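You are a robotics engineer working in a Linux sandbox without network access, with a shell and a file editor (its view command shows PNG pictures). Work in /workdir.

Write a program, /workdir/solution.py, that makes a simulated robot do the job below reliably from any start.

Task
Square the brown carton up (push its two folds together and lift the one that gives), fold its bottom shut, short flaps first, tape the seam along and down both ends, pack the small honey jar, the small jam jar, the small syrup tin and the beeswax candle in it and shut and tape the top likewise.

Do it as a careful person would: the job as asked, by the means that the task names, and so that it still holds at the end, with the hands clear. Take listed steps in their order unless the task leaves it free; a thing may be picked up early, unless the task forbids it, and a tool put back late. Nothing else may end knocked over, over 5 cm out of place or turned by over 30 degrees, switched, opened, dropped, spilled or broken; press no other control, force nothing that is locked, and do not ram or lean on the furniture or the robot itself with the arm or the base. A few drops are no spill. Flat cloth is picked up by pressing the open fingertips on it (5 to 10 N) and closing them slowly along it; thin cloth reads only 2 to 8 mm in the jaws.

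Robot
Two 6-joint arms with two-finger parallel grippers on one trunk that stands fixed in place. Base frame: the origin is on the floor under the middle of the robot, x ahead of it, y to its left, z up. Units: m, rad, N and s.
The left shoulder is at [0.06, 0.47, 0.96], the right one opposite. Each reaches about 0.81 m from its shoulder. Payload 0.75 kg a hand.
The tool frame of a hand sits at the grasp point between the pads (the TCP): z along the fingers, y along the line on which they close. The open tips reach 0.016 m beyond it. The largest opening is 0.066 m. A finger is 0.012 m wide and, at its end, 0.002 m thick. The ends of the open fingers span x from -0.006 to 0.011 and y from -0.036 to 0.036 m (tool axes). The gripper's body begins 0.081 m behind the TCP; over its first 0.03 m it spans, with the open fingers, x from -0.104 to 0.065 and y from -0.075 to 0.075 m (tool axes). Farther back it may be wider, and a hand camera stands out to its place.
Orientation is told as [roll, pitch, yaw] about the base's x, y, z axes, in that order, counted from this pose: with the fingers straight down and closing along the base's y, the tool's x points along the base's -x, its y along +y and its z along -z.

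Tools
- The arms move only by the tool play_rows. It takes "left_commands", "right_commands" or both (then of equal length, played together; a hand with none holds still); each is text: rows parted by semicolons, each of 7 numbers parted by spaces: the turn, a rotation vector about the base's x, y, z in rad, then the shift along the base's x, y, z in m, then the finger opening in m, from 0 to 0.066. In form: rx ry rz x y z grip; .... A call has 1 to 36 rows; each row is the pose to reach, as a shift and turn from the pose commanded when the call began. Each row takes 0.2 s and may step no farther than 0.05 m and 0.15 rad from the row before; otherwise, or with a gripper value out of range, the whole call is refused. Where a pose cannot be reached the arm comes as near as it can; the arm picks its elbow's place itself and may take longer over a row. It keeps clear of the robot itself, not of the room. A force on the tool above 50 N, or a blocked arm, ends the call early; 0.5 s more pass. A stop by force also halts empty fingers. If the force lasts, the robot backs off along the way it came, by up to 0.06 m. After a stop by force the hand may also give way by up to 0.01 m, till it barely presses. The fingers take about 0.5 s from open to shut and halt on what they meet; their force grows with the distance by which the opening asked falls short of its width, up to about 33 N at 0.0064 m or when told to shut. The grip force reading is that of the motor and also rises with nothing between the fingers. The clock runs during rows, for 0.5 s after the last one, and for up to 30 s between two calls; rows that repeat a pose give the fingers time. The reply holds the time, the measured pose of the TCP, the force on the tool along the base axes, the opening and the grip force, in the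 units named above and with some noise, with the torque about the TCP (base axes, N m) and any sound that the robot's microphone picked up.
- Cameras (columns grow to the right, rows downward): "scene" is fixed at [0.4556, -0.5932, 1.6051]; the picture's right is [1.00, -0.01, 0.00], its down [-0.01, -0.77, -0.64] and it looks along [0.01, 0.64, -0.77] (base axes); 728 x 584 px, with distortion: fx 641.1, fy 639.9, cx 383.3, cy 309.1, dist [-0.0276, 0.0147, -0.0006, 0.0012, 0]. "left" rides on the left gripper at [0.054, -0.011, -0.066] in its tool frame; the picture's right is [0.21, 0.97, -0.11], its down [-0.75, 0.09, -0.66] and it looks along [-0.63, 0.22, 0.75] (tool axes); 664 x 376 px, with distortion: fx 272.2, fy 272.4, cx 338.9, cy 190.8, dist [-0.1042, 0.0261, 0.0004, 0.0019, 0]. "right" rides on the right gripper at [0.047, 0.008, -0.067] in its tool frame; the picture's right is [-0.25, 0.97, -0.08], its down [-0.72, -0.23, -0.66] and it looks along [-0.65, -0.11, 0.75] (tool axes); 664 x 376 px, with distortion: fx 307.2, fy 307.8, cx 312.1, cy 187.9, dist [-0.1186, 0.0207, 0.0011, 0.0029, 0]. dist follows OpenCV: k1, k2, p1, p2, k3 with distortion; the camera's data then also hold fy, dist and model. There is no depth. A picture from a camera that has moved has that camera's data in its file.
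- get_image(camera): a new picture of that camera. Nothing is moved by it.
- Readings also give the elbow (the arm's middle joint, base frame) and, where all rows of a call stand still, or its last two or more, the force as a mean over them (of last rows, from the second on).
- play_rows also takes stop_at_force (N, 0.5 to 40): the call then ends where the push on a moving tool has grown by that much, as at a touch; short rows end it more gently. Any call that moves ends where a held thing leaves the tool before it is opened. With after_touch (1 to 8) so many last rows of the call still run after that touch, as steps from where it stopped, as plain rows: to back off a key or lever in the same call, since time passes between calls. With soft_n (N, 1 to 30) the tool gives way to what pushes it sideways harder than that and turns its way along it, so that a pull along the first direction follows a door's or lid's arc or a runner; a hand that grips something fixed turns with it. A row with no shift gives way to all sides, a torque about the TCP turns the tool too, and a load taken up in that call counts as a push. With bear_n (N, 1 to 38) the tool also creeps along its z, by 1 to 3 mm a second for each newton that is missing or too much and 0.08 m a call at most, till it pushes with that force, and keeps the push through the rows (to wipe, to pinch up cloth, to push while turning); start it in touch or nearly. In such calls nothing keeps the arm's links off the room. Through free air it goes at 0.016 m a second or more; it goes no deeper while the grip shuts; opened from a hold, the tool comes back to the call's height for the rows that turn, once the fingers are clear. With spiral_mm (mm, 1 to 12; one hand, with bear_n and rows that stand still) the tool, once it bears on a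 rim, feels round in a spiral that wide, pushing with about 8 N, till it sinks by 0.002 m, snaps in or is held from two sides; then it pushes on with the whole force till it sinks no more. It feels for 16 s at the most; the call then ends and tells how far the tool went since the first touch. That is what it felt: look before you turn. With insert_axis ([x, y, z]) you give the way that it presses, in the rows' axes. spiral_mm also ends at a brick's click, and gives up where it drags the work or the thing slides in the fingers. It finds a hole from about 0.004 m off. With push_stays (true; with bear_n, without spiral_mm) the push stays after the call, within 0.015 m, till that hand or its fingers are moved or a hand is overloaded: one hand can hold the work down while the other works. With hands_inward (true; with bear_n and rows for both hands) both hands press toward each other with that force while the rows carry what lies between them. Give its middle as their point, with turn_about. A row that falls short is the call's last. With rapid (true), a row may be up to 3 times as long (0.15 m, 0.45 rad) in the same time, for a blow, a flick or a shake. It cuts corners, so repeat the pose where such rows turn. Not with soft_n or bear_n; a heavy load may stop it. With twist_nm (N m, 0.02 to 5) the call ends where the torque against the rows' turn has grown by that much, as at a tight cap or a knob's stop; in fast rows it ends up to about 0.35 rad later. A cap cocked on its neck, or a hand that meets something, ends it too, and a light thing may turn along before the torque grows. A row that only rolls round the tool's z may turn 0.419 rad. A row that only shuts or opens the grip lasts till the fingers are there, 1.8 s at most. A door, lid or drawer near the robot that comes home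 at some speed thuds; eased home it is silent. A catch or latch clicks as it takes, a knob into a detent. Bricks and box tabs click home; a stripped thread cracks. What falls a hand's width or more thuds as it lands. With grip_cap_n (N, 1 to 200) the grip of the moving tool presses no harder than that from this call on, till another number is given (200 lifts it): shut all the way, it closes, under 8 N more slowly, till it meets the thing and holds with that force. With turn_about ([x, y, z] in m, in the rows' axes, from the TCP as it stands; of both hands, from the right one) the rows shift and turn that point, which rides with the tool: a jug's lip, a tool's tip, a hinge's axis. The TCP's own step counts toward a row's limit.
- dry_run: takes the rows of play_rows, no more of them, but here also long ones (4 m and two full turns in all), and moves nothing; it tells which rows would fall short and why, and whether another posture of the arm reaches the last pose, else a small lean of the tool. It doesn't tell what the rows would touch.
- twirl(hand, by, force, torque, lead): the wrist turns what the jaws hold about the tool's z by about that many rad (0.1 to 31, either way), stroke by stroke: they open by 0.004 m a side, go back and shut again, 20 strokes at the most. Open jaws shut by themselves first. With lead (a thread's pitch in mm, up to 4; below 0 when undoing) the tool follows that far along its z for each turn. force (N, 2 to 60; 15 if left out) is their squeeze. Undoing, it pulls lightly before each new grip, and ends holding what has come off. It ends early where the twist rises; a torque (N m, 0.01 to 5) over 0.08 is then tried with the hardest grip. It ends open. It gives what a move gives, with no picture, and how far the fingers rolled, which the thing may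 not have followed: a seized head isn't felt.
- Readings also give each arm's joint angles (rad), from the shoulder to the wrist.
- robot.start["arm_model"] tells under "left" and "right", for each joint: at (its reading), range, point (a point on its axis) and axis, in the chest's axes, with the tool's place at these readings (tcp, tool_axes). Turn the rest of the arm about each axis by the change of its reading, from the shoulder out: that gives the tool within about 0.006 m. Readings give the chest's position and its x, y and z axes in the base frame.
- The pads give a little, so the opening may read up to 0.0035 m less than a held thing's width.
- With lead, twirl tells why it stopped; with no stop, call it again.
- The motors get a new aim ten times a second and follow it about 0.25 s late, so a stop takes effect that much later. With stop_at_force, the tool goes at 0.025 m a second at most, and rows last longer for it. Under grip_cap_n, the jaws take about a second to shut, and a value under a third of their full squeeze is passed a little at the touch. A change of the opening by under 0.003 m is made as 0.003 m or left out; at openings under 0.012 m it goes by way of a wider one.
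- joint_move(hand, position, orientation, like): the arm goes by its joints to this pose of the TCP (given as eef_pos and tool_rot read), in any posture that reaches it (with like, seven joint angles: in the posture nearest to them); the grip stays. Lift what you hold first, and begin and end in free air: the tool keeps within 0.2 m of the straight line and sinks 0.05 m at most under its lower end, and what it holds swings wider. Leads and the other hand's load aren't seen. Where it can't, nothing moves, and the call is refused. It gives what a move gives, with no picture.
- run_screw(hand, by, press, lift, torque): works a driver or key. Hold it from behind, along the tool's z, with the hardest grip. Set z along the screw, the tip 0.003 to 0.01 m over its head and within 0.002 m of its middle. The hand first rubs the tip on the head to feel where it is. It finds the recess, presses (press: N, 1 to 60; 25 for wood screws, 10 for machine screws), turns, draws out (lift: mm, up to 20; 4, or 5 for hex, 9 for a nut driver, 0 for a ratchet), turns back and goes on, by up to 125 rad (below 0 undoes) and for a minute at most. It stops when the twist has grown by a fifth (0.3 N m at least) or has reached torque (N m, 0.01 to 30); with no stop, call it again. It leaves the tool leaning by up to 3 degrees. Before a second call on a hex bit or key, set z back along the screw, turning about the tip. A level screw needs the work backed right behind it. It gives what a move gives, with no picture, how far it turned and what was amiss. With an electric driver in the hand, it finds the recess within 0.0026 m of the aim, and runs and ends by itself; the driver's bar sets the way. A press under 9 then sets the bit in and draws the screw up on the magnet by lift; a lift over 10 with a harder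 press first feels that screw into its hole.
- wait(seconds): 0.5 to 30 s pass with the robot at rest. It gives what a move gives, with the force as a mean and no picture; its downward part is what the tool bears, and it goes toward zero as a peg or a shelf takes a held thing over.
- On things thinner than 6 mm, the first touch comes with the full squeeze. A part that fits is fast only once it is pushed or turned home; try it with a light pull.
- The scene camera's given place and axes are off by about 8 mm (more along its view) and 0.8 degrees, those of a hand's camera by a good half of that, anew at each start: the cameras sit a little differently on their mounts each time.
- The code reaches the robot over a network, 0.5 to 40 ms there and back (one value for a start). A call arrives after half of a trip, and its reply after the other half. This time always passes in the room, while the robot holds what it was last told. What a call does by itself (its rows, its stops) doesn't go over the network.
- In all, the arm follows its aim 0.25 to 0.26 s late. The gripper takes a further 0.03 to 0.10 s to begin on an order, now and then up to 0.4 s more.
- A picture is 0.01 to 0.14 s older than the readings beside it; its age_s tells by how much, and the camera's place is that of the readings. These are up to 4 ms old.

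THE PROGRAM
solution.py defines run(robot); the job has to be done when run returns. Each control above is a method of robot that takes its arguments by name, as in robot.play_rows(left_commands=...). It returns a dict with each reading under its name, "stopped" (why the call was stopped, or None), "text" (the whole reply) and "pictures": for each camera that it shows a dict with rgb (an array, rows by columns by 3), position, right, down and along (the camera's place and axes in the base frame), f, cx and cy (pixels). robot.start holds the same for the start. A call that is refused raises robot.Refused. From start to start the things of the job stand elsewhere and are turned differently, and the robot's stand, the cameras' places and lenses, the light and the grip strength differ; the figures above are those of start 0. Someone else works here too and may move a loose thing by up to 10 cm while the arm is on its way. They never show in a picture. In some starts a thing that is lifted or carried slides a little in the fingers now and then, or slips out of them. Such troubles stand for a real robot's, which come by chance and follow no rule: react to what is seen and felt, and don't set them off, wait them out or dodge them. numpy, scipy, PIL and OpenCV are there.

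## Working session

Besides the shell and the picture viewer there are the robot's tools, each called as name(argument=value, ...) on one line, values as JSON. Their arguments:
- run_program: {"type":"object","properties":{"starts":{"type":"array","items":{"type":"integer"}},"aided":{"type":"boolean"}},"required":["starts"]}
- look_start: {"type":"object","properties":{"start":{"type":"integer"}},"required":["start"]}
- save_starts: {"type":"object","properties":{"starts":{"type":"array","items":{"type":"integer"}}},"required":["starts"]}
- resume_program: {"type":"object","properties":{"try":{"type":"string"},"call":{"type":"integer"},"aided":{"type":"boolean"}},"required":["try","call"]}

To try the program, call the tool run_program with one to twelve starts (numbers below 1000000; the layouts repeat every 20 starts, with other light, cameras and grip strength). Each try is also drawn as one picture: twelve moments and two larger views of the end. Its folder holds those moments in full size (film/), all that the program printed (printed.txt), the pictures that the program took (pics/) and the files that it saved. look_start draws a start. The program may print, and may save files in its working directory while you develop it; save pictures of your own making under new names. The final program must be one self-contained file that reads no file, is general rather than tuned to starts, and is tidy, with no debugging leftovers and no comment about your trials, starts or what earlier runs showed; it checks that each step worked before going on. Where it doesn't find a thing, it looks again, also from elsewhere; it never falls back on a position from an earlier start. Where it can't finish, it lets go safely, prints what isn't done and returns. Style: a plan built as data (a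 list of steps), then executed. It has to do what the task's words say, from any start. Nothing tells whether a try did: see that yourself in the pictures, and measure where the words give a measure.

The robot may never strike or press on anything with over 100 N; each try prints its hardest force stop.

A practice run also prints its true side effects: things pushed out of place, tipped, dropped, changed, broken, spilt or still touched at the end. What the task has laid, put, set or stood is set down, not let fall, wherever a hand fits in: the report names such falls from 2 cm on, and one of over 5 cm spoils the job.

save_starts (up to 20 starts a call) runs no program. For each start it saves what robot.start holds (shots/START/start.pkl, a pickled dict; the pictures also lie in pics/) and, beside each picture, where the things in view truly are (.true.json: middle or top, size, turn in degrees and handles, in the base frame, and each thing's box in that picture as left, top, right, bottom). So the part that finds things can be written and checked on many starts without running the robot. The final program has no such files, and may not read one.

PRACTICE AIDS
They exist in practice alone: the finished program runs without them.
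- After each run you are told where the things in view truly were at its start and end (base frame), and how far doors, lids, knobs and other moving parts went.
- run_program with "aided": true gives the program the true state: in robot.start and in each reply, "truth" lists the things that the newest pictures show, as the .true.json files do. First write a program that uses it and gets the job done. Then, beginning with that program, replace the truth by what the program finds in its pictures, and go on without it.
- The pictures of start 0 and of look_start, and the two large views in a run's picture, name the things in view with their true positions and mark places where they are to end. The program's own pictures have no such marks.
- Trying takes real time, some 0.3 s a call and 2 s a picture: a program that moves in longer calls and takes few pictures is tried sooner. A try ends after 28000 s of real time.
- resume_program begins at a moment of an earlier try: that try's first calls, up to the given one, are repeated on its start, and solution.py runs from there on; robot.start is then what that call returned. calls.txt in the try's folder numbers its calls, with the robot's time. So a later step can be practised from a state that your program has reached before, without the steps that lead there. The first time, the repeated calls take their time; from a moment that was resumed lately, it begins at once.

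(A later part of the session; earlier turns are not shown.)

```bash
cd /workdir/dev; wc -l p*.py dj.py; cat p7_job.py
```

```text
  309 p0_core.py
   73 p1_sight.py
  152 p2_flat.py
  297 p3_things.py
   85 p4_carton.py
   87 p5_robot.py
  297 p6_work.py
  439 p7_job.py
   14 plot.py
  122 dj.py
 1875 total


# ---------------------------------------------------------------- the job

# Where the carton is worked on: the azimuth of its seam and the y of its middle.
MIDWAY, ACROSS, ASLANT = (90, 0.0), (90, -0.04), (133, -0.07)
SHUT = (90, 90, 90, 90)
# For each try at the flat carton: the push on its folds, and how much higher than usual the left and the right hand meet them.
SQUEEZES = ((22, -0.001, 0), (26, -0.002, 0.002), (26, 0, -0.002), (30, -0.003, 0), (30, 0.001, 0.003))
# The posture in which the right wrist bends through to its other side, with the gun hanging nose down.
GUN_UP = vec(0.0, -0.05, 1.85, 0, 0.3, -0.5)
GUN_READY = GUN_UP * (1, 1, 1, 1, -1, 1)
# Places in the carton that the left short flap passes when it is folded in.
SLOTS = ((0.036, -0.07), (-0.036, -0.07), (0.036, 0.003), (-0.036, 0.003))


def path_of(arm, beats):
    return [point for beat in beats.values() for point in beat.get(arm, ())]


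def standing(frame, shear=0.0, on_flaps=True, flaps=(0, 0, 0, 0)):
    carton = Carton(np.r_[frame.p, rad(heading(frame.R[:, 0]))])
    carton.shear[0], carton.on_flaps, carton.flaps = rad(shear), on_flaps, np.radians(flaps)
    return carton


class Job(Worker):

    def __init__(self, robot):
        super().__init__(robot)
        self.packed = {}

    def workplace(self, azimuth, y):
        """A frame on the table for the carton, its seam at this azimuth, as near to the robot as the table's edge allows."""
        for x in np.arange(0.41, 0.53, 0.005):
            frame = Pose((x, y, self.level), spin(Z, azimuth - 90))
            if self.table.distance(frame @ ring(0.095, -0.1)).max() < 0:
                break
        return frame

    def squaring(self, x, stop_turn=0, pry_turn=0, pry_tilt=32):
        """The moves that open the flat carton out; x is where along the folds the hands work."""
        left, right = self.arms
        frame = self.flat.frame @ Pose(X * x)

        def stop(y, z):
            return frame @ Pose((0, y, z), aim(-90 + stop_turn, 42, -90))

        def pry(y, z, angle=0):
            return frame @ Pose((0, y, z), aim(90 + pry_turn, np.interp(angle, (55, 116), (32, pry_tilt)), 90)) @ Pose(Y * OPEN / 2)

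        def lift(*stages):
            return [pry(-0.12 - radius * math.cos(rad(angle)), CARD + radius * math.sin(rad(angle)), angle) for angle, radius in stages]

        return {"ready": {left: [(stop(0.127, 0.03), 0.0)], right: [(pry(-0.296, 0.03), OPEN)]},
                "down": {left: [stop(0.127, 0.002)], right: [pry(-0.296, 0.0102)]},
                "touch": {left: [stop(0.122, 0.002)], right: [pry(-0.289, 0.0102)]},
                "crack": {left: [stop(0.122, 0.002)], right: lift((8, 0.169), (16, 0.169), (24, 0.169))},
                "lift": {left: [stop(0.123, 0.002)], right: lift((40, 0.169), (55, 0.169))},
                "erect": {left: [stop(0.125, 0.001)], right: lift((70, 0.16), (82, 0.159), (96, 0.158))},
                "give way": {left: [stop(0.155, 0.04), (stop(0.27, 0.12), OPEN)]},
                "overbend": {right: lift((106, 0.157), (116, 0.157), (125, 0.159), (131, 0.161), (131, 0.161), (131, 0.161),
                                         (122, 0.17), (109, 0.176), (96, 0.18), (88, 0.21))}}

    def crack_open(self, beats, force, *rises):
        """Pushes the folds together at the level of their creases and lifts the right one, if it gives."""
        left, right = self.arms

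        def squeeze(name, push):
            inward = unit(beats[name][right][-1] @ (Y * -OPEN / 2) - beats[name][left][-1].p)
            self.go({arm: [arm.pressing(pose, (inward * arm.side - Z * 0.18) * push) + Z * trims[arm] for pose in path + path[-1:]]
                     for arm, path in beats[name].items()}, step=0.007); self.say(name, F=self.flat.frame)
            return ((left.pose.p - right.pose @ (Y * -OPEN / 2)) @ self.flat.frame.R)[1:]

        trims = dict(zip(self.arms, rises))
        for name, push in [("down", 0)] * 2 + [("touch", 0)] * 2:
            squeeze(name, push)
            for arm, rise in zip(self.arms, rises):
                trims[arm] += 0.8 * (beats[name][arm][0].p[2] + rise - arm.pose.p[2])
        squeeze("touch", 4)
        span = norm(squeeze("touch", force))
        if abs(span - 0.411) > 0.01:
            raise Trouble("a hand has missed its fold")
        given = span - norm(squeeze("crack", force)); note("span %.4f given %.4f" % (span, given))
        if given < 0.003:
            squeeze("touch", 7)
            squeeze("down", 0)
            raise Trouble("the fold does not give")
        if given > 0.022 or abs(norm(squeeze("lift", 7) - (0.24, 0)) - 0.171) > 0.009:
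            raise Trouble("a hand has slipped off its fold")

    def square_up(self):
        left, right = self.arms
        x, *pry = self.easiest(right, lambda x, *pry: path_of(right, self.squaring(x, 0, *pry)),
                               variants((0, -0.025, 0.025), (0, 12, -12, 24, -24), (32, 45, 58)))
        stop = self.easiest(left, lambda *stop: path_of(left, self.squaring(x, *stop)), variants((0, 12, -12, 24, 36)))
        beats = self.squaring(x, *stop, *pry)
        self.make_room({arm: path_of(arm, beats) for arm in self.arms},
                       np.c_[self.flat.frame @ stroke((-0.12, 0.12, 0.02), (0.12, 0.12, 0.02), 16), [0.02] * 16])
        self.mark("parked")
        for arm, [(pose, opening)] in beats["ready"].items():
            self.travel(arm, pose, opening)
        self.crack_open(beats, *SQUEEZES[0])
        flat, self.flat.place = self.flat.frame, None
        for name, beat in list(beats.items())[5:]:
            self.go(beat, step=0.03 if name == "give way" else 0.014); self.say(name, F=flat)
        self.carton = standing(flat @ Pose(Y * -0.035), -24)
        self.carton.lying = True

    def working_room(self):
        """Balls that cover the table where the carton is worked on."""
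        spots = lattice(np.linspace(-0.07, 0.07, 4), np.linspace(-0.17, 0.17, 8), [0.04]).reshape(-1, 3)
        frames = [self.workplace(azimuth, y) for azimuth, y in stroke(MIDWAY, ASLANT, 3)]
        return np.vstack([np.c_[frame @ spots, np.full(len(spots), 0.045)] for frame in frames]
                         + [self.sweep(arm, path)[1] for arm, path in self.flipping(frames[0], frames[0]).items()])

    def make_room(self, paths, *more):
        """Sets aside what stands in the way of the hands' paths, of more balls or of later work."""
        wanted = np.vstack([self.sweep(arm, path)[1] for arm, path in paths.items()] + [self.working_room(), *more])
        for item in self.in_the_way(wanted):
            if item is not self.gun:
                self.set_aside(item, wanted)

    def inspect(self, *arms):
        """Looks at the carton, each hand toward its own end wall, and brings the model of it up to date."""
        target, views = self.carton.frame @ (Z * 0.015), []
        for arm in arms or self.arms:
            inward = heading(self.carton.frame.R[:, 1] * -arm.side)
            views += self.look_at(arm, target, 0.38, np.clip(heading(target - arm.shoulder), inward - 38, inward + 38), 45)
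        self.track(views + self.look("scene"))
        return views

    def work(self, paths, tag, step=0.012):
        self.go({arm: path + path[-1:] for arm, path in paths.items()}, step=step, turn=0.1); self.peek(tag)

    def pinch(self, arm, pose, opening, *then):
        self.travel(arm, backed(pose, 0.05), opening)
        self.go({arm: [pose, pose, *then] + [0.0] * 4}, step=0.015); self.say("pinch %.4f" % arm.width, [arm], F=self.carton.frame)
        if not arm.has_card:
            raise Trouble("the fingers missed the flap")

    def let_go(self, arm):
        self.go({arm: [0.03] * 3 + [backed(arm.goal, 0.05)]}, step=0.02)

    def stand_up(self):
        """Takes the lying carton by its upper bottom flap and tips it onto its top flaps; the hand keeps hold of it."""
        right, lying = self.right, self.carton
        self.inspect()
        foot = lying.hinge(2)[0] - Z * (2 * HALF_HEIGHT + FLAP)

        def tipping(tilt, y, azimuth):
            grip = Pose(lying.on_flap(0, 0, FLAP - 0.028, 0, -0.04) - foot, aim(90, tilt))
            start = Pose(lying.frame @ foot, table_frame(lying.place).R)
            end = self.workplace(azimuth, y) @ Pose(foot * (1, 1, 0) - lying.skew)
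            path = [start.blend(end, share) @ Pose(Z * lift, spin(Y, angle - 90)) @ grip for angle, share, lift in
                    ((20, 0, 0), (35, 0.2, 0.02), (50, 0.55, 0.02), (65, 0.9, 0.015), (75, 1.05, 0.008), (83, 1.03, 0.002), (90, 1, 0))]
            astride = Pose(lying.frame @ (grip.p + foot), path[0].R)
            return [backed(astride, 0.05), astride, *path, backed(path[-1], 0.05)]

        tilt, y, azimuth = self.easiest(right, tipping, variants((20, 10, 30, 0), (-0.04, -0.06, -0.09, -0.12), (100, 90)))
        _, astride, raised, *path, _ = tipping(tilt, y, azimuth)
        self.pinch(right, astride, OPEN, 0.016, 0.016, raised)
        self.carton = standing(self.workplace(azimuth, y) @ Pose(-lying.skew), deg(lying.shear[0]))
        self.work({right: path}, "tipped")

    def bending(self, arm, side, path, extra=0.0):
        """Aims that move the fingertips along the path over a flap with the push that its crease takes."""
        frame = self.carton.frame
        return [arm.pressing(pose, frame.R @ self.carton.resistance(side, frame.inv() @ pose.p, extra)) for pose in path]

    def against(self, arm, hold, side, path):
        """Aims that keep the pinching hand at its hold while the other one bends a flap along the path."""
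        frame = self.carton.frame
        return [arm.pressing(hold, frame.R @ self.carton.resistance(side, frame.inv() @ pose.p) * (-0.7, -0.7, 0)) for pose in path]

    def drag(self, target):
        """Draws the carton over the table to the target frame by a long flap."""
        carton, start = self.carton, self.carton.frame
        for arm, side in itertools.product(sorted(self.arms, key=lambda arm: norm(arm.shoulder - start.p)), (2, 0)):
            def dragging(tilt, roll):
                path = [start.blend(target, i / 5) @ carton.grip(side, deg(carton.flaps[side]), arm.side, tilt, roll) for i in range(6)]
                return [backed(path[0], 0.05), *path, backed(path[-1], 0.05)]

            others = [solid for number, solid in enumerate(carton.solids()) if number != 4 + side]
            choices = [choice for choice in variants((30, 40, 20, 50, 60), (0, 180)) if gap(hand_balls(dragging(*choice)[1], 0.03), others) > 0]
            with contextlib.suppress(Trouble):
                _, *path, _ = dragging(*self.easiest(arm, dragging, choices))
                break
        else:
            raise Trouble("no hand can draw the carton to its workplace")
        self.pinch(arm, path[0], 0.03)
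        carton.place = np.r_[target.p[:2], self.level, rad(heading(target.R[:, 0]))]
        self.work({arm: path}, "dragged", 0.01)
        self.let_go(arm)

    def bring(self, station, leeway):
        """Makes sure that the carton stands near enough to a workplace."""
        target = standing(self.workplace(*station), 0, self.carton.on_flaps).frame
        for _ in range(3):
            self.inspect()
            if max(norm(target @ end - self.carton.frame @ end) for end in (Y * 0.12, Y * -0.12)) < leeway:
                return
            self.drag(target)
        raise Trouble("the carton does not stay at its workplace")

    def fold_first(self):
        """With the right hand holding the far flap, pushes the carton square and folds the left short flap so far in that it stays down."""
        left, right = self.arms
        if not right.has_card:
            self.bring(ACROSS, 0.06)

            def gripped(tilt):
                return [self.carton.frame @ self.carton.grip(0, deg(self.carton.flaps[0]), -1, tilt)]

            self.pinch(right, *gripped(*self.easiest(right, gripped, variants((20, 30, 40)))), 0.05)
        self.inspect(left)
        clearance = 0.03 + HALF_WIDTH * abs(math.tan(self.carton.shear[0]))
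        carton, hold = standing(table_frame(self.carton.place) @ Pose(self.carton.skew), 0, self.carton.on_flaps), right.goal

        def push(angle, off=0.003):
            reach, tilt, x = (np.interp(angle, (30, 75, 110, 145), values)
                              for values in ((0.058, 0.044, 0.044, 0.038), (52, 52, 48, 21), (0.02, 0.014, 0.01, 0.004)))
            return carton.frame @ Pose(carton.on_flap(1, angle, reach, off, -x), aim(-90, tilt))

        self.travel(left, push(0, clearance), OPEN)
        self.carton = carton
        self.work({left: [push(0)]}, "square")
        for angles, opening, extra in (((15, 30), OPEN, 0), ((45, 60, 75, 90), 0.056, 0), ((105, 120, 133, 145), 0.05, 0), ((145,), 0.05, 0.15)):
            path = [push(angle) for angle in angles]
            self.work({left: [(pose, opening) for pose in self.bending(left, 1, path, extra)], right: self.against(right, hold, 1, path)}, "first", 0.01)
        self.work({left: [push(120), push(90), push(80, 0.04)], right: [hold]}, "off", 0.02)
        carton.flaps[1] = rad(84)

    def fold_long(self):
        """The left hand turns the far flap over the short ones, which the right hand presses down by turns; then the near flap follows."""
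        left, right = self.arms
        if right.has_card:
            self.let_go(right)
        self.bring(ACROSS, 0.05); self.mark("across")
        carton = self.carton
        frame = carton.frame

        def gripped(tilt, *angles):
            return [frame @ carton.grip(0, angle, 1, tilt, 180) for angle in angles or (0, 25, 50, 74)]

        def short(side, angle, reach, x=0.013):
            return frame @ Pose(carton.on_flap(side, angle, reach, 0.003) + X * x, spin(X, 16) @ spin(-Y, 15) @ aim(-25, 0))

        def far(turn, tilt):
            return [frame @ Pose(carton.on_flap(0, angle, 0.045, off, -0.02), aim(turn, tilt)) for angle, off in ((72, 0.05), (72, 0.003), (90, 0.003))]

        def near(turn, tilt):
            return [frame @ Pose(carton.on_flap(2, angle, np.interp(angle, (45, 90), (0.068, 0.052)), 0.003), aim(turn, tilt))
                    for angle in range(-15, 91, 15)]

        tilt, = self.easiest(left, gripped, variants((62, 70, 55)))
        hold, = gripped(tilt, deg(carton.flaps[0]))
        self.pinch(left, hold, 0.04)
        first, *path = [short(3, angle, np.interp(angle, (30, 70), (0.056, 0.066)), 0.045) for angle in np.linspace(deg(carton.flaps[3]) - 30, 96, 7)]
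        self.travel(right, first, 0.0)
        path.append(short(3, 96, 0.06))
        self.work({right: self.bending(right, 3, path), left: self.against(left, hold, 3, path)}, "short held")
        self.work({left: gripped(tilt, 12, 24)}, "far 20")
        for side, angle in ((1, 40), (3, 52)):
            self.work({right: [short(4 - side, 55, 0.072), short(side, 55, 0.072), right.pressing(short(side, 92, 0.072), Z * -4)]}, "short held")
            self.work({left: gripped(tilt, angle - 7, angle)}, "far 40")
        self.go({right: [backed(short(3, 92, 0.072), 0.11)]})
        self.work({left: gripped(tilt, 60, 74)}, "far 75")
        carton.flaps[[0, 1, 3]] = np.radians([72, 88, 88])
        over, *flat = far(*self.easiest(right, far, variants((103, 90, 115), (38, 45, 30))))
        self.travel(right, over)
        self.work({right: [flat[0], right.pressing(flat[0], Z * -5)]}, "taken")
        self.work({left: [(*gripped(tilt, 70), 0.012)] * 2 + [backed(*gripped(tilt, 70), 0.06)]}, "left out", 0.015)
        self.work({right: [right.pressing(flat[1], Z * -22)]}, "far 90")
        carton.flaps[[0, 1, 3]] = rad(90)
        first, *path = near(*self.easiest(left, near, variants((-40, -25, -55), (36, 28, 20))))
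        self.travel(left, first, 0.0)
        self.work({left: self.bending(left, 2, path[:3])}, "near 30")
        self.work({left: self.bending(left, 2, path[3:]) + [left.pressing(path[-1], Z * -9)]}, "near 90")
        self.go({left: [path[-1] + Z * 0.085], right: [flat[1], flat[1] + Z * 0.085]}, step=0.015)
        carton.flaps[:] = np.radians([50, 87, 50, 87]); self.peek("folded")

    # ------------------------------------------------------------ taping

    def take_gun(self):
        right = self.right

        def grasp():
            ways = [way[1:] for way in self.grasps(self.gun) if way[1] is right]
            if not ways:
                raise Trouble("the right hand cannot get at the tape gun")
            return *ways[0], self.gun.frame

        _, grip, _, home = self.pick(self.gun, grasp)
        self.travel(right, right.place(GUN_UP))
        self.swing(right, right.place(GUN_READY), GUN_READY)
        return home @ grip @ self.held[right][1]

    def return_gun(self, home):
        right = self.right
        self.travel(right, right.place(GUN_READY))
        self.swing(right, right.place(GUN_UP), GUN_UP)
        self.travel(right, home @ self.held[right][1].inv() + Z * 0.04)
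        self.put(right, home)

    def gun_at(self, top, y, z, lean):
        """The hand's pose that has the roller's axis at (y, z) over the seam, the handle leading by the lean."""
        nose_down = spin(-X, lean) @ np.column_stack([-Z, -Y, -X])
        return top @ Pose((0, y, z), nose_down) @ Pose(-self.gun.roller) @ self.held[self.right][1].inv()

    def roll(self, top, normal, force, stations):
        """Rolls through the stations (y, z, lean), pressing on a face; tells how much farther out than thought the face lies."""
        right, out, normal = self.right, 0.01, top.R @ normal
        roller = self.held[right][1] @ self.gun.roller
        for station in [stations[0]] * 2 + list(stations):
            pose = self.gun_at(top, *station)
            self.go({right: [right.pressing(pose + normal * out, normal * -force, roller)]}, step=0.007, turn=0.06)
            out = np.clip((right.pose @ roller - pose @ roller) @ normal, -0.025, 0.025); self.gunsay("roll %d" % (out * 1000), top)
        return out

    def lay_tape(self):
        """Lays one strip up the right end wall, along the seam and down the left end wall, and tears it off."""
        left, right = self.arms
        self.inspect(left)
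        top, end = self.carton.frame @ Pose(Z * (HALF_HEIGHT + CARD / 2)), HALF_LENGTH + 0.014

        def astride(turn, tilt):
            return [top @ Pose((0, 0.02, z), aim(-90 + turn, tilt)) for z in (0.075, 0.02, 0.002)]

        def behind(tilt):
            return [top @ Pose((x, y, z), aim(-125, tilt)) for x, y, z in ((0.15, 0.06, 0.05), (0.03, 0, 0.03), (0.025, 0, 0.002))]

        def swoop(*stations):
            self.go({right: [self.gun_at(top, *station) for station in stations]}, step=0.01, turn=0.08); self.gunsay("swoop", top)

        self.travel(right, self.gun_at(top, -0.05, 0.095, 0))
        self.gauge(right, self.look_at(left, top @ vec(0, -0.08, 0.15), 0.3, heading(-top.R[:, 1]), 28) + self.look("scene"))
        over, lower, hold = astride(*self.easiest(left, astride, variants((0, -12), (45, 38, 30))))
        self.travel(left, over, OPEN)
        self.work({left: [lower, (hold, 0.04), left.pressing(hold, Z * -22)]}, "held")
        self.carton.flaps[:] = rad(90)
        self.travel(right, self.gun_at(top, -end - 0.04, -0.03, -35)); self.mark("start")
        top += top.R[:, 1] * -self.roll(top, -Y, 5.5, stroke((-end, -0.042, -35), (-end, -0.01, -35), 3))
        swoop((-end - 0.012, -0.005, -35), (-end, 0.03, -20), (-0.11, 0.03, 0))
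        self.roll(top, Z, 9, stroke((-0.11, 0.012, 0), (-0.04, 0.012, 0), 3))
        aside, lower, hold_again = behind(*self.easiest(left, behind, variants((55, 48, 62))))
        self.go({left: [hold, over, (aside, 0.0)]}, step=0.02)
        self.roll(top, Z, 8, stroke((-0.04, 0.012, 0), (0.122, 0.012, 50), 7))
        swoop((0.122, 0.03, 50), (end, 0.026, 60), (end + 0.02, 0, 65), (end + 0.02, -0.012, 65))
        self.work({left: [lower, hold_again, left.pressing(hold_again, Z * -22)]}, "again", step=0.02)
        self.roll(top, Y, 5.5, stroke((end, -0.012, 65), (end, -0.05, 65), 3))
        swoop((0.16, -0.05, 60), (0.17, -0.04, 30), (0.17, 0.07, 30))
        self.go({left: [hold_again, lower, aside]}, step=0.02)

    def tape(self):
        if self.right not in self.held:
            self.bring(ASLANT, 0.025); self.mark("aslant")
            self.travel(self.left, mirrored(self.left, *REST))
            self.home = self.take_gun(); self.mark("gun")
        self.lay_tape(); self.mark("laid")
        self.return_gun(self.home)
        self.inspect()

    # ------------------------------------------------------------ turning over and packing

    def flipping(self, start, end):
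        """The paths on which the level fingers clamp the end walls, lift the carton and roll it half a turn."""
        stages = [(start, 0.109, 0, 0.03), (start, 0.109, 0, 0), *((start.blend(end, turn / 180), 0.195, turn, 0) for turn in range(0, 181, 15)),
                  (end, 0.082, 180, 0), (end, 0.092, 180, 0.025)]
        return {arm: [foot @ Pose((0, arm.side * (HALF_LENGTH + 0.002 + off), height),
                                  aim(-90 * arm.side, 90 if turn < 180 else 86, 180 + arm.side * (turn - 25)))
                      for foot, height, turn, off in stages] for arm in self.arms}

    def carry(self, paths, opening, force, carton):
        """Clamps the carton between both hands at the paths' second poses and lets go of it at their last but one."""
        self.make_room(paths)
        for arm, path in paths.items():
            self.travel(arm, path[0], opening)
        self.settle({arm: path[0] for arm, path in paths.items()}, 0.003, 1)
        inward = [unit(b.p - a.p) for a, b in zip(paths[self.left], paths[self.right])][1:]
        self.work({arm: [path[1], arm.pressing(path[1], inward[0] * arm.side * force)] for arm, path in paths.items()}, "clamped")
        self.carton = carton
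        self.work({arm: [arm.pressing(pose, way * arm.side * force) for pose, way in zip(path[1:-1], inward)] for arm, path in paths.items()}, "carried")
        self.go({arm: path[-2:] for arm, path in paths.items()}, step=0.01)

    def turn_over(self):
        """Swivels the carton between the hands till both can clamp it, and rolls it onto its taped bottom."""
        if heading(self.carton.frame.R[:, 1]) > 100:
            start, paths = self.carton.frame, {}
            for arm in self.arms:
                def swivelling(tilt, lean):
                    hand = spin(-Y, lean) @ aim(-90 * arm.side, tilt)
                    return [start.blend(Pose(start.p), share) @ Pose((0, arm.side * (HALF_LENGTH + out), 0.018), hand)
                            for share, out in ((0, 0.03), *((i / 4, 0.006) for i in range(5)), (1, 0.03))]

                paths[arm] = swivelling(*self.easiest(arm, swivelling, variants((52, 42, 32), (0, 15, -15, 30))))
            self.carry(paths, OPEN, 0, standing(Pose(self.carton.place[:3]), flaps=SHUT))
            self.inspect(); self.mark("across")
        end = self.workplace(*MIDWAY)
        self.carry(self.flipping(table_frame(self.carton.place), end), 0.05, 10, standing(end, 0, False))

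    def packing(self, item, slots):
        """A grasp of the item, and a frame in one of the slots at which that hand can set it down."""
        floor = self.carton.frame @ Pose(Z * (1.5 * CARD - HALF_HEIGHT))
        walls = self.carton.solids()
        others = [part.solid(floor @ place) for other, place in self.packed.items() for part in other.parts]
        kinds = {(arm, *grip.R[2].round(2), width): (cost, arm, grip, width) for cost, arm, grip, width in self.grasps(item)[::-1]}
        options = []
        for (cost, arm, grip, width), slot, azimuth in itertools.product(kinds.values(), slots, range(0, 360, 15)):
            place = Pose((*slot, 0), spin(Z, azimuth - heading(grip.R[:, 2])))
            pose = floor @ place @ grip
            slack = min(ease(arm, pose + Z * rise) for rise in (0, 0.1, 0.21))
            if slack > 0.04 and gap(carried(item.balls, floor @ place), others) > 0:
                balls = np.vstack([hand_balls(pose + Z * rise, width + 0.008) for rise in np.arange(0, 0.1, 0.015)])
                room = min(gap(balls, walls), gap(balls, others) + 0.005)
                options.append((cost + max(0, 0.3 - slack) + 200 * max(0, 0.012 - room), room, arm, grip, width, floor, place))
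        best = min(options, key=lambda option: option[0], default=[math.inf])
        if best[0] > 4:
            raise Trouble(f"no hand gets the {item.name} into the carton")
        note("easiest", "packing %.1f" % best[0], "%.3f" % best[1], best[2].name, ints(best[6].p * 1000))
        return best[2:]

    def pack(self, number):
        item = self.items[int(number)]
        self.bring((90, math.copysign(self.workplace(*ACROSS).p[0] - 0.36, item.place[1])), 0.025)
        slots = SLOTS[:2] if len(self.packed) < 2 else SLOTS
        try:
            self.packing(item, slots)
        except Trouble:
            self.set_aside(item, self.working_room())
        arm, _, _, floor, place = self.pick(item, lambda: self.packing(item, slots))
        pose = floor @ place @ self.held[arm][1].inv()
        self.travel(self.other(arm), mirrored(self.other(arm), *REST))
        self.travel(arm, pose + Z * 0.21)
        self.go({arm: [pose + Z * 0.09] * 2}, step=0.02)
        self.settle({arm: pose + Z * 0.09}, 0.002, 2)
        self.put(arm, floor @ place)
        self.packed[item], item.place = place, None
        self.go({arm: [pose + Z * 0.18]})
```

```bash
cd /workdir/dev; cat p0_core.py p4_carton.py
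```

```text
import contextlib
import heapq
import itertools
import math

import cv2
import numpy as np
from scipy.optimize import least_squares
from scipy.spatial.transform import Rotation

X, Y, Z = np.eye(3)
DOWN = np.diag([-1.0, 1.0, -1.0])
HANDS = ("left", "right")
rad, deg = math.radians, math.degrees


class Trouble(Exception):
    """A step did not do what it should."""


# ---------------------------------------------------------------- geometry

def vec(*values):
    return np.array(values, float)


def norm(v):
    return float(np.linalg.norm(v))


def unit(v):
    return np.asarray(v, float) / norm(v)


def wrap(angle):
    return (angle + np.pi) % (2 * np.pi) - np.pi


def rotv(v):
    return cv2.Rodrigues(np.asarray(v, float))[0]


def logr(turn):
    return Rotation.from_matrix(turn).as_rotvec()


def spin(axis, degrees):
    return rotv(axis * rad(degrees))


def heading(v):
    return deg(math.atan2(v[1], v[0]))


def aim(azimuth, tilt, roll=0.0):
    """Tool axes: fingers tilted from straight down toward the azimuth, rolled about themselves."""
    return spin(Z, azimuth) @ spin(-Y, tilt) @ DOWN @ spin(Z, roll)


class Pose:
    """A rigid frame."""

    def __init__(self, p=(0, 0, 0), R=np.eye(3)):
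        self.p, self.R = np.array(p, float), R

    def __matmul__(self, other):
        if isinstance(other, Pose):
            return Pose(self.p + self.R @ other.p, self.R @ other.R)
        return self.p + np.asarray(other, float) @ self.R.T

    def __add__(self, shift):
        return Pose(self.p + shift, self.R)

    def inv(self):
        return Pose(-self.p @ self.R, self.R.T)

    def blend(self, other, share):
        return Pose(self.p + share * (other.p - self.p), rotv(share * logr(other.R @ self.R.T)) @ self.R)


# ---------------------------------------------------------------- arms

UPPER_ARM, FOREARM, WRIST_TO_TCP, CRANK = 0.30585, 0.3, 0.1998, 0.19595
JOINT_LOW = vec(-3.0, -1.75, 0.33, -3.0, -1.80, -3.02)
JOINT_HIGH = vec(3.0, 1.20, 3.05, 3.0, 2.17, 3.02)
JOINT_PACE = vec(0.07, 0.07, 0.08, 0.11, 0.11, 0.13)
JOINT_SWEEP = vec(0.6, 0.6, 0.45, 0.2, 0.22, 0.12)
RELAXED = vec(0, 0, 1.6, 0, 1.2, 0)
JOINT_SAG = vec(0, 0.041, 0.025, 0.08, 0.03, 0)
JOINT_DRAG = vec(0.003, 0.007, 0.009, 0.0027, 0.0045, 0.0036)
JOINT_DRAG_BY_LEVER = vec(0, 0.023, 0, 0, 0, 0)
JOINT_STIFFNESS = vec(200, 265, 227, 30, 60, 20)
LEAST_BEND = 0.16
OPEN = 0.066
TIP = Pose((0.0025, 0, 0.016))


class Arm:
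    """One arm. Its poses are those of the point between the fingertips, as they truly lie."""

    def __init__(self, name, start):
        self.name = name
        self.side = 1 if name == "left" else -1
        self.shoulder = vec(0.06, 0.47 * self.side, 0.96)
        self.errors = np.zeros(12)
        self.load = (0.0, np.zeros(3))
        self.bulk = np.zeros((0, 4))
        self.read(start)
        self.hold_here()
        self.grip = min(self.width, OPEN) if start[name + "_gripper_force"] < 4 else 0.0

    def read(self, reply):
        name = self.name
        self.reading = Pose(reply[name + "_eef_pos"],
                            Rotation.from_euler("xyz", reply[name + "_tool_rot"]).as_matrix() @ DOWN)
        near = np.array(reply[name + "_joint angles"])[[0, 1, 3, 4, 5, 6]]
        near[[0, 3, 5]] *= -self.side
        self.q = self.solve(self.reading, near) if abs(near[4]) > 0.3 and near[2] > 0.6 else near
        self.force = np.array(reply[name + "_contact_force"])
        self.width = reply[name + "_grip_width"]

    def hold_here(self):
        """After a stop the robot holds the arm by an aim of its own, which is only roughly known till the next swing."""
        self.q_sent, self.lead, self.adrift = self.q, np.zeros(6), True
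        self.sent = self.command(self.q)

    def levers(self, q, point):
        """The arm of a weight at this point of the tool about each joint."""
        height = (self.chain(q) @ point)[2]
        return np.array([height - (self.chain(q + d) @ point)[2] for d in np.eye(6) * 1e-5]) / 1e-5

    def command(self, q):
        """Takes q as the next aim; returns the pose to ask for, ahead of the joints' friction and sag."""
        self.lead = np.clip(self.lead + (q - self.q_sent) / 0.0015, -1, 1)
        self.q_sent = q
        own = self.levers(q, vec(0, 0, -0.11))
        sag = JOINT_SAG * own + self.load[0] * self.levers(q, self.load[1]) / JOINT_STIFFNESS
        return self.chain(q - sag + self.lead * (JOINT_DRAG + JOINT_DRAG_BY_LEVER * np.abs(own)))

    def chain(self, q):
        """The TCP as the motors would read it at these joint angles."""
        waist = rotv(Z * q[0])
        forearm = waist @ rotv(Y * (q[1] + q[2]))
        R = forearm @ rotv(Z * q[3]) @ rotv(Y * q[4]) @ rotv(Z * q[5])
        upper = waist @ vec(math.sin(q[1] + CRANK), 0, math.cos(q[1] + CRANK))
        return Pose(self.shoulder + upper * UPPER_ARM + forearm[:, 2] * FOREARM + R[:, 2] * WRIST_TO_TCP, R)

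    def solve(self, tcp, near):
        wrist = tcp.p - tcp.R[:, 2] * WRIST_TO_TCP - self.shoulder
        d = min(max(norm(wrist), 0.05), UPPER_ARM + FOREARM - 1e-5)
        waist = math.atan2(wrist[1], wrist[0])
        lift = (math.atan2(norm(wrist[:2]), wrist[2]) - CRANK
                - math.acos((UPPER_ARM ** 2 + d * d - FOREARM ** 2) / (2 * UPPER_ARM * d)))
        elbow = CRANK + math.acos((d * d - UPPER_ARM ** 2 - FOREARM ** 2) / (2 * UPPER_ARM * FOREARM))
        M = (rotv(Z * waist) @ rotv(Y * (lift + elbow))).T @ tcp.R
        twist, bend = math.atan2(M[1, 2], M[0, 2]), math.acos(min(1.0, max(-1.0, M[2, 2])))
        roll = math.atan2(M[2, 1], -M[2, 0])
        if near[4] < 0:
            twist, bend, roll = wrap(twist + np.pi), -bend, wrap(roll + np.pi)
        return vec(waist, lift, elbow, twist, bend, roll)

    def place(self, q, errors=None):
        """The true fingertip pose at these joint readings."""
        e = self.errors if errors is None else errors
        return self.chain(q + e[:6]) @ Pose(R=rotv(e[6:9])) @ TIP + e[9:12]

    def joints(self, pose, near=RELAXED):
        e = self.errors
        return self.solve((pose + -e[9:12]) @ TIP.inv() @ Pose(R=rotv(-e[6:9])), near) - e[:6]

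    def pressing(self, pose, force, point=(0, 0, 0)):
        """The aim that makes the soft joints push with this force where the tool's point is stopped at the pose."""
        q = self.joints(pose, self.q_sent)
        torque = np.array([(self.place(q + d) @ point - self.place(q) @ point) @ force for d in np.eye(6) * 1e-5]) / 1e-5
        return self.place(q + torque / JOINT_STIFFNESS)

    def reaches(self, pose, near=RELAXED, margin=0.0):
        q = self.joints(pose, near)
        return bool(np.all(q > JOINT_LOW + margin) and np.all(q < JOINT_HIGH - margin))

    @property
    def pose(self):
        return self.place(self.q)

    @property
    def goal(self):
        return self.place(self.q_sent)

    @property
    def has_card(self):
        return 0.001 < self.width < 0.006


class Body:
    """Both arms, moved through lists of waypoints: poses, openings, or (pose, opening) pairs."""

    def __init__(self, robot):
        self.robot = robot
        self.left, self.right = (Arm(name, robot.start) for name in HANDS)
        self.arms = (self.left, self.right)
        self.reply = robot.start

    def move(self, paths, step=0.03, turn=0.12, by_joints=False, **options):
        """Plays the paths in step with each other; tells whether they ran to their end."""
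        rows = {arm: [] for arm in paths}
        now = {arm: (arm.goal, arm.q_sent, arm.grip) for arm in paths}
        for i in range(max(map(len, paths.values()))):
            ends = {}
            for arm, path in paths.items():
                point = path[min(i, len(path) - 1)]
                if not isinstance(point, tuple):
                    point = (point, now[arm][2]) if isinstance(point, Pose) else (now[arm][0], point)
                ends[arm] = point
            count = max(math.ceil(max(norm(end.p - now[arm][0].p) / step,
                                      norm(logr(end.R @ now[arm][0].R.T)) / turn, 1) - 1e-3)
                        for arm, (end, _) in ends.items())
            for _ in range(8):
                legs = {arm: self.leg(arm, *now[arm][:2], ends[arm][0], count, by_joints) for arm in paths}
                haste = max(self.haste(arm, [now[arm][1]] + leg) for arm, leg in legs.items())
                if haste <= 1:
                    break
                count = math.ceil(count * min(haste, 1.6))
            else:
                raise Trouble("a path passes a posture that the wrist cannot follow")
            for arm, leg in legs.items():
                rows[arm] += [(q, ends[arm][1]) for q in leg]
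                now[arm] = (ends[arm][0], leg[-1], ends[arm][1])
        return self.play(rows, **options)

    @staticmethod
    def leg(arm, start, q, end, count, by_joints):
        leg = []
        last = arm.joints(end, q) if by_joints else None
        for i in range(1, count + 1):
            if by_joints:
                leg.append(q + (last - q) * i / count)
            else:
                leg.append(arm.joints(start.blend(end, i / count), leg[-1] if leg else q))
            if (np.any(leg[-1] < np.minimum(JOINT_LOW, q - 1e-3)) or np.any(leg[-1] > np.maximum(JOINT_HIGH, q + 1e-3))
                    or abs(leg[-1][4]) < min(LEAST_BEND, abs(q[4]) - 1e-3)):
                raise Trouble(f"the {arm.name} arm does not reach {end.p.round(3)} (joints {leg[-1].round(2)})")
        return leg

    @staticmethod
    def haste(arm, leg):
        """The largest step of a leg, as a share of what one row may take."""
        poses = [arm.chain(q) for q in leg]
        return max([np.abs(np.diff(leg, axis=0) / (2 * JOINT_PACE)).max()]
                   + [max(norm(b.p - a.p) / 0.047, norm(logr(b.R @ a.R.T)) / 0.143) for a, b in zip(poses, poses[1:])])

    def play(self, rows, **options):
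        arms = list(rows)
        table = [[(arm.sent, arm.grip) for arm in arms]]
        for row in zip(*rows.values()):
            last, new = table[-1], [(arm.command(q), grip) for arm, (q, grip) in zip(arms, row)]
            parts = max(math.ceil(max(norm(b.p - a.p) / 0.049, norm(logr(b.R @ a.R.T)) / 0.147, 1))
                        for (a, _), (b, _) in zip(last, new))
            table += [[(a.blend(b, (i + 1) / parts), grip) for (a, _), (b, grip) in zip(last, new)] for i in range(parts)]
        for first in range(1, len(table), 36):
            commands = {}
            for arm, path in zip(arms, zip(*table[first:first + 36])):
                commands[arm.name + "_commands"] = "; ".join(
                    " ".join(f"{n:.5f}" for n in (*logr(pose.R @ arm.sent.R.T), *(pose.p - arm.sent.p), grip))
                    for pose, grip in path)
                arm.sent, arm.grip = path[-1]
            self.take(self.robot.play_rows(**commands, **options))
            if self.reply["stopped"]:
                return False
        return True

    def swing(self, arm, pose, near=RELAXED):
        """Goes by the joints, also into another posture of the wrist."""
        q = arm.joints(pose, near)
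        arm.sent, arm.adrift = arm.command(q), False
        like = np.insert(q * vec(-arm.side, 1, 1, -arm.side, 1, -arm.side), 2, 0)
        self.take(self.robot.joint_move(hand=arm.name, position=arm.sent.p.tolist(), like=like.tolist(),
                                        orientation=Rotation.from_matrix(arm.sent.R @ DOWN).as_euler("xyz").tolist()))

    def take(self, reply):
        self.reply = reply
        for arm in self.arms:
            arm.read(reply)
            if reply["stopped"]:
                arm.hold_here()

    def feel(self, arm, way, most):
        """Advances the hand in small steps till something holds it up; tells whether anything did."""
        lags = []
        while len(lags) * 0.003 < most:
            stopped = not self.move({arm: [arm.goal + way * 0.003]})
            lags.append((arm.goal.p - arm.pose.p) @ way)
            if stopped or lags[-1] - min(lags) > 0.0025:
                note("feel", np.round(np.array(lags) * 1000, 1), ints(arm.force)); return True
        return False

    def settle(self, targets, tolerance=0.002, tries=3):
        """Trims the commands till the soft arms truly stand at their targets."""
        for _ in range(tries):
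            paths = {}
            for arm, target in targets.items():
                shift, turn = target.p - arm.pose.p, logr(target.R @ arm.pose.R.T)
                if norm(shift) > 0.04:
                    raise Trouble(f"the {arm.name} hand is held up")
                if norm(shift) > tolerance or norm(turn) > 12 * tolerance:
                    paths[arm] = [Pose(arm.goal.p + 0.9 * shift, rotv(0.8 * turn) @ arm.goal.R)]
            if not paths:
                return
            self.move(paths)



# ---------------------------------------------------------------- the opened carton

HALF_WIDTH, HALF_LENGTH, HALF_HEIGHT, FLAP, CARD = 0.0868, 0.1218, 0.0505, 0.0866, 0.0035
SHORT_HINGE = 0.0467
LONG_FLAPS, SHORT_FLAPS = [0, 2], [1, 3]


class Carton:
    """The opened carton. Its frame is at its middle, y along the seam and z toward the flaps that are worked on.

    Sides 0 to 3 face +x, +y, -x and -y. A flap's angle counts inward from upright.
    """

    def __init__(self, place):
        self.place = np.array(place, float)
        self.shear = np.zeros(1)
        self.flaps = np.zeros(4)
        self.lying = False
        self.on_flaps = True

    @property
    def frame(self):
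        return table_frame(self.place) @ self.tipped(0 if self.lying else 90)

    def tipped(self, degrees):
        """Its frame over the table when it is raised so far from lying on its near wall."""
        side, end = HALF_WIDTH * math.cos(self.shear[0]) + CARD / 2, HALF_HEIGHT + (FLAP if self.on_flaps else CARD / 2)
        return Pose(Z * (side * math.cos(rad(degrees)) + end * math.sin(rad(degrees))), spin(Y, degrees - 90))

    @property
    def skew(self):
        """How far the shear has shifted the far wall."""
        return HALF_WIDTH * vec(math.cos(self.shear[0]) - 1, math.sin(self.shear[0]), 0)

    def hinge(self, side):
        """The middle of a flap's hinge, half the hinge as a vector, and the way inward."""
        across_carton = HALF_WIDTH * vec(math.cos(self.shear[0]), math.sin(self.shear[0]), 0)
        middle, half = (across_carton, Y * HALF_LENGTH) if side in LONG_FLAPS else (Y * HALF_LENGTH, -across_carton)
        sign = 1 if side < 2 else -1
        height = HALF_HEIGHT if side in LONG_FLAPS else SHORT_HINGE
        return middle * sign + Z * height, half * sign, unit(np.cross(Z, half * sign))

    def on_flap(self, side, degrees, reach, off=0.0, along=0.0):
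        """A point off the outer face of a flap at this angle, that far from its hinge."""
        middle, half, inward = self.hinge(side)
        c, s = math.cos(rad(degrees)), math.sin(rad(degrees))
        return middle + unit(half) * along + reach * (c * Z + s * inward) + off * (s * Z - c * inward)

    def grip(self, side, degrees, end, tilt, roll=0):
        """The fingertips' pose that pinches a long flap from the left (1) or right (-1), at its very end if no short flap stands there."""
        hinge = Pose(self.hinge(side)[0], spin(Y, degrees * (side - 1)))
        return hinge @ Pose((0, end * (0.09 if self.flaps[2 - end] > 1 else 0.045), 0.057), aim(-90 * end, tilt, roll))

    def flap_through(self, side, point):
        """The angle of the flap whose outer face touches the point, and the point's distance from the hinge."""
        middle, _, inward = self.hinge(side)
        across_hinge, up = (point - middle) @ inward, (point - middle)[2]
        reach = math.hypot(across_hinge, up)
        return deg(math.atan2(across_hinge, up) + 0.003 / reach), reach

    def resistance(self, side, point, extra=0.0):
        """The force at this point that bends the flap from where it rests to there."""
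        angle, reach = self.flap_through(side, point)
        rest = deg(self.flaps[side])
        torque = np.interp(angle, (rest, 15 + 1.5 * rest), (0, 0.28 if side in LONG_FLAPS else 0.2)) + extra
        return (self.on_flap(side, angle, 0, -1) - self.on_flap(side, angle, 0)) * torque / reach

    def panels(self):
        """Walls, then flaps, each as its middle and two half sides in the base frame."""
        walls, flaps = [], []
        depth = HALF_HEIGHT + FLAP * self.on_flaps
        for side, angle in enumerate(self.flaps):
            middle, half, inward = self.hinge(side)
            up = Z * (middle[2] + depth - 0.004 * (self.on_flaps and side in SHORT_FLAPS)) / 2
            out = (math.cos(angle) * Z + math.sin(angle) * inward) * FLAP / 2
            walls.append((middle - up, half, up))
            flaps.append((middle + out, half - unit(half) * 0.0038, out))
        frame = self.frame
        return np.array(walls + flaps) @ frame.R.T + np.outer((1, 0, 0), frame.p)

    def solids(self):
        return [Solid(Pose(middle, np.column_stack([unit(a), unit(b), unit(np.cross(a, b))])), (norm(a), norm(b), CARD / 2))
                for middle, a, b in self.panels()]
```

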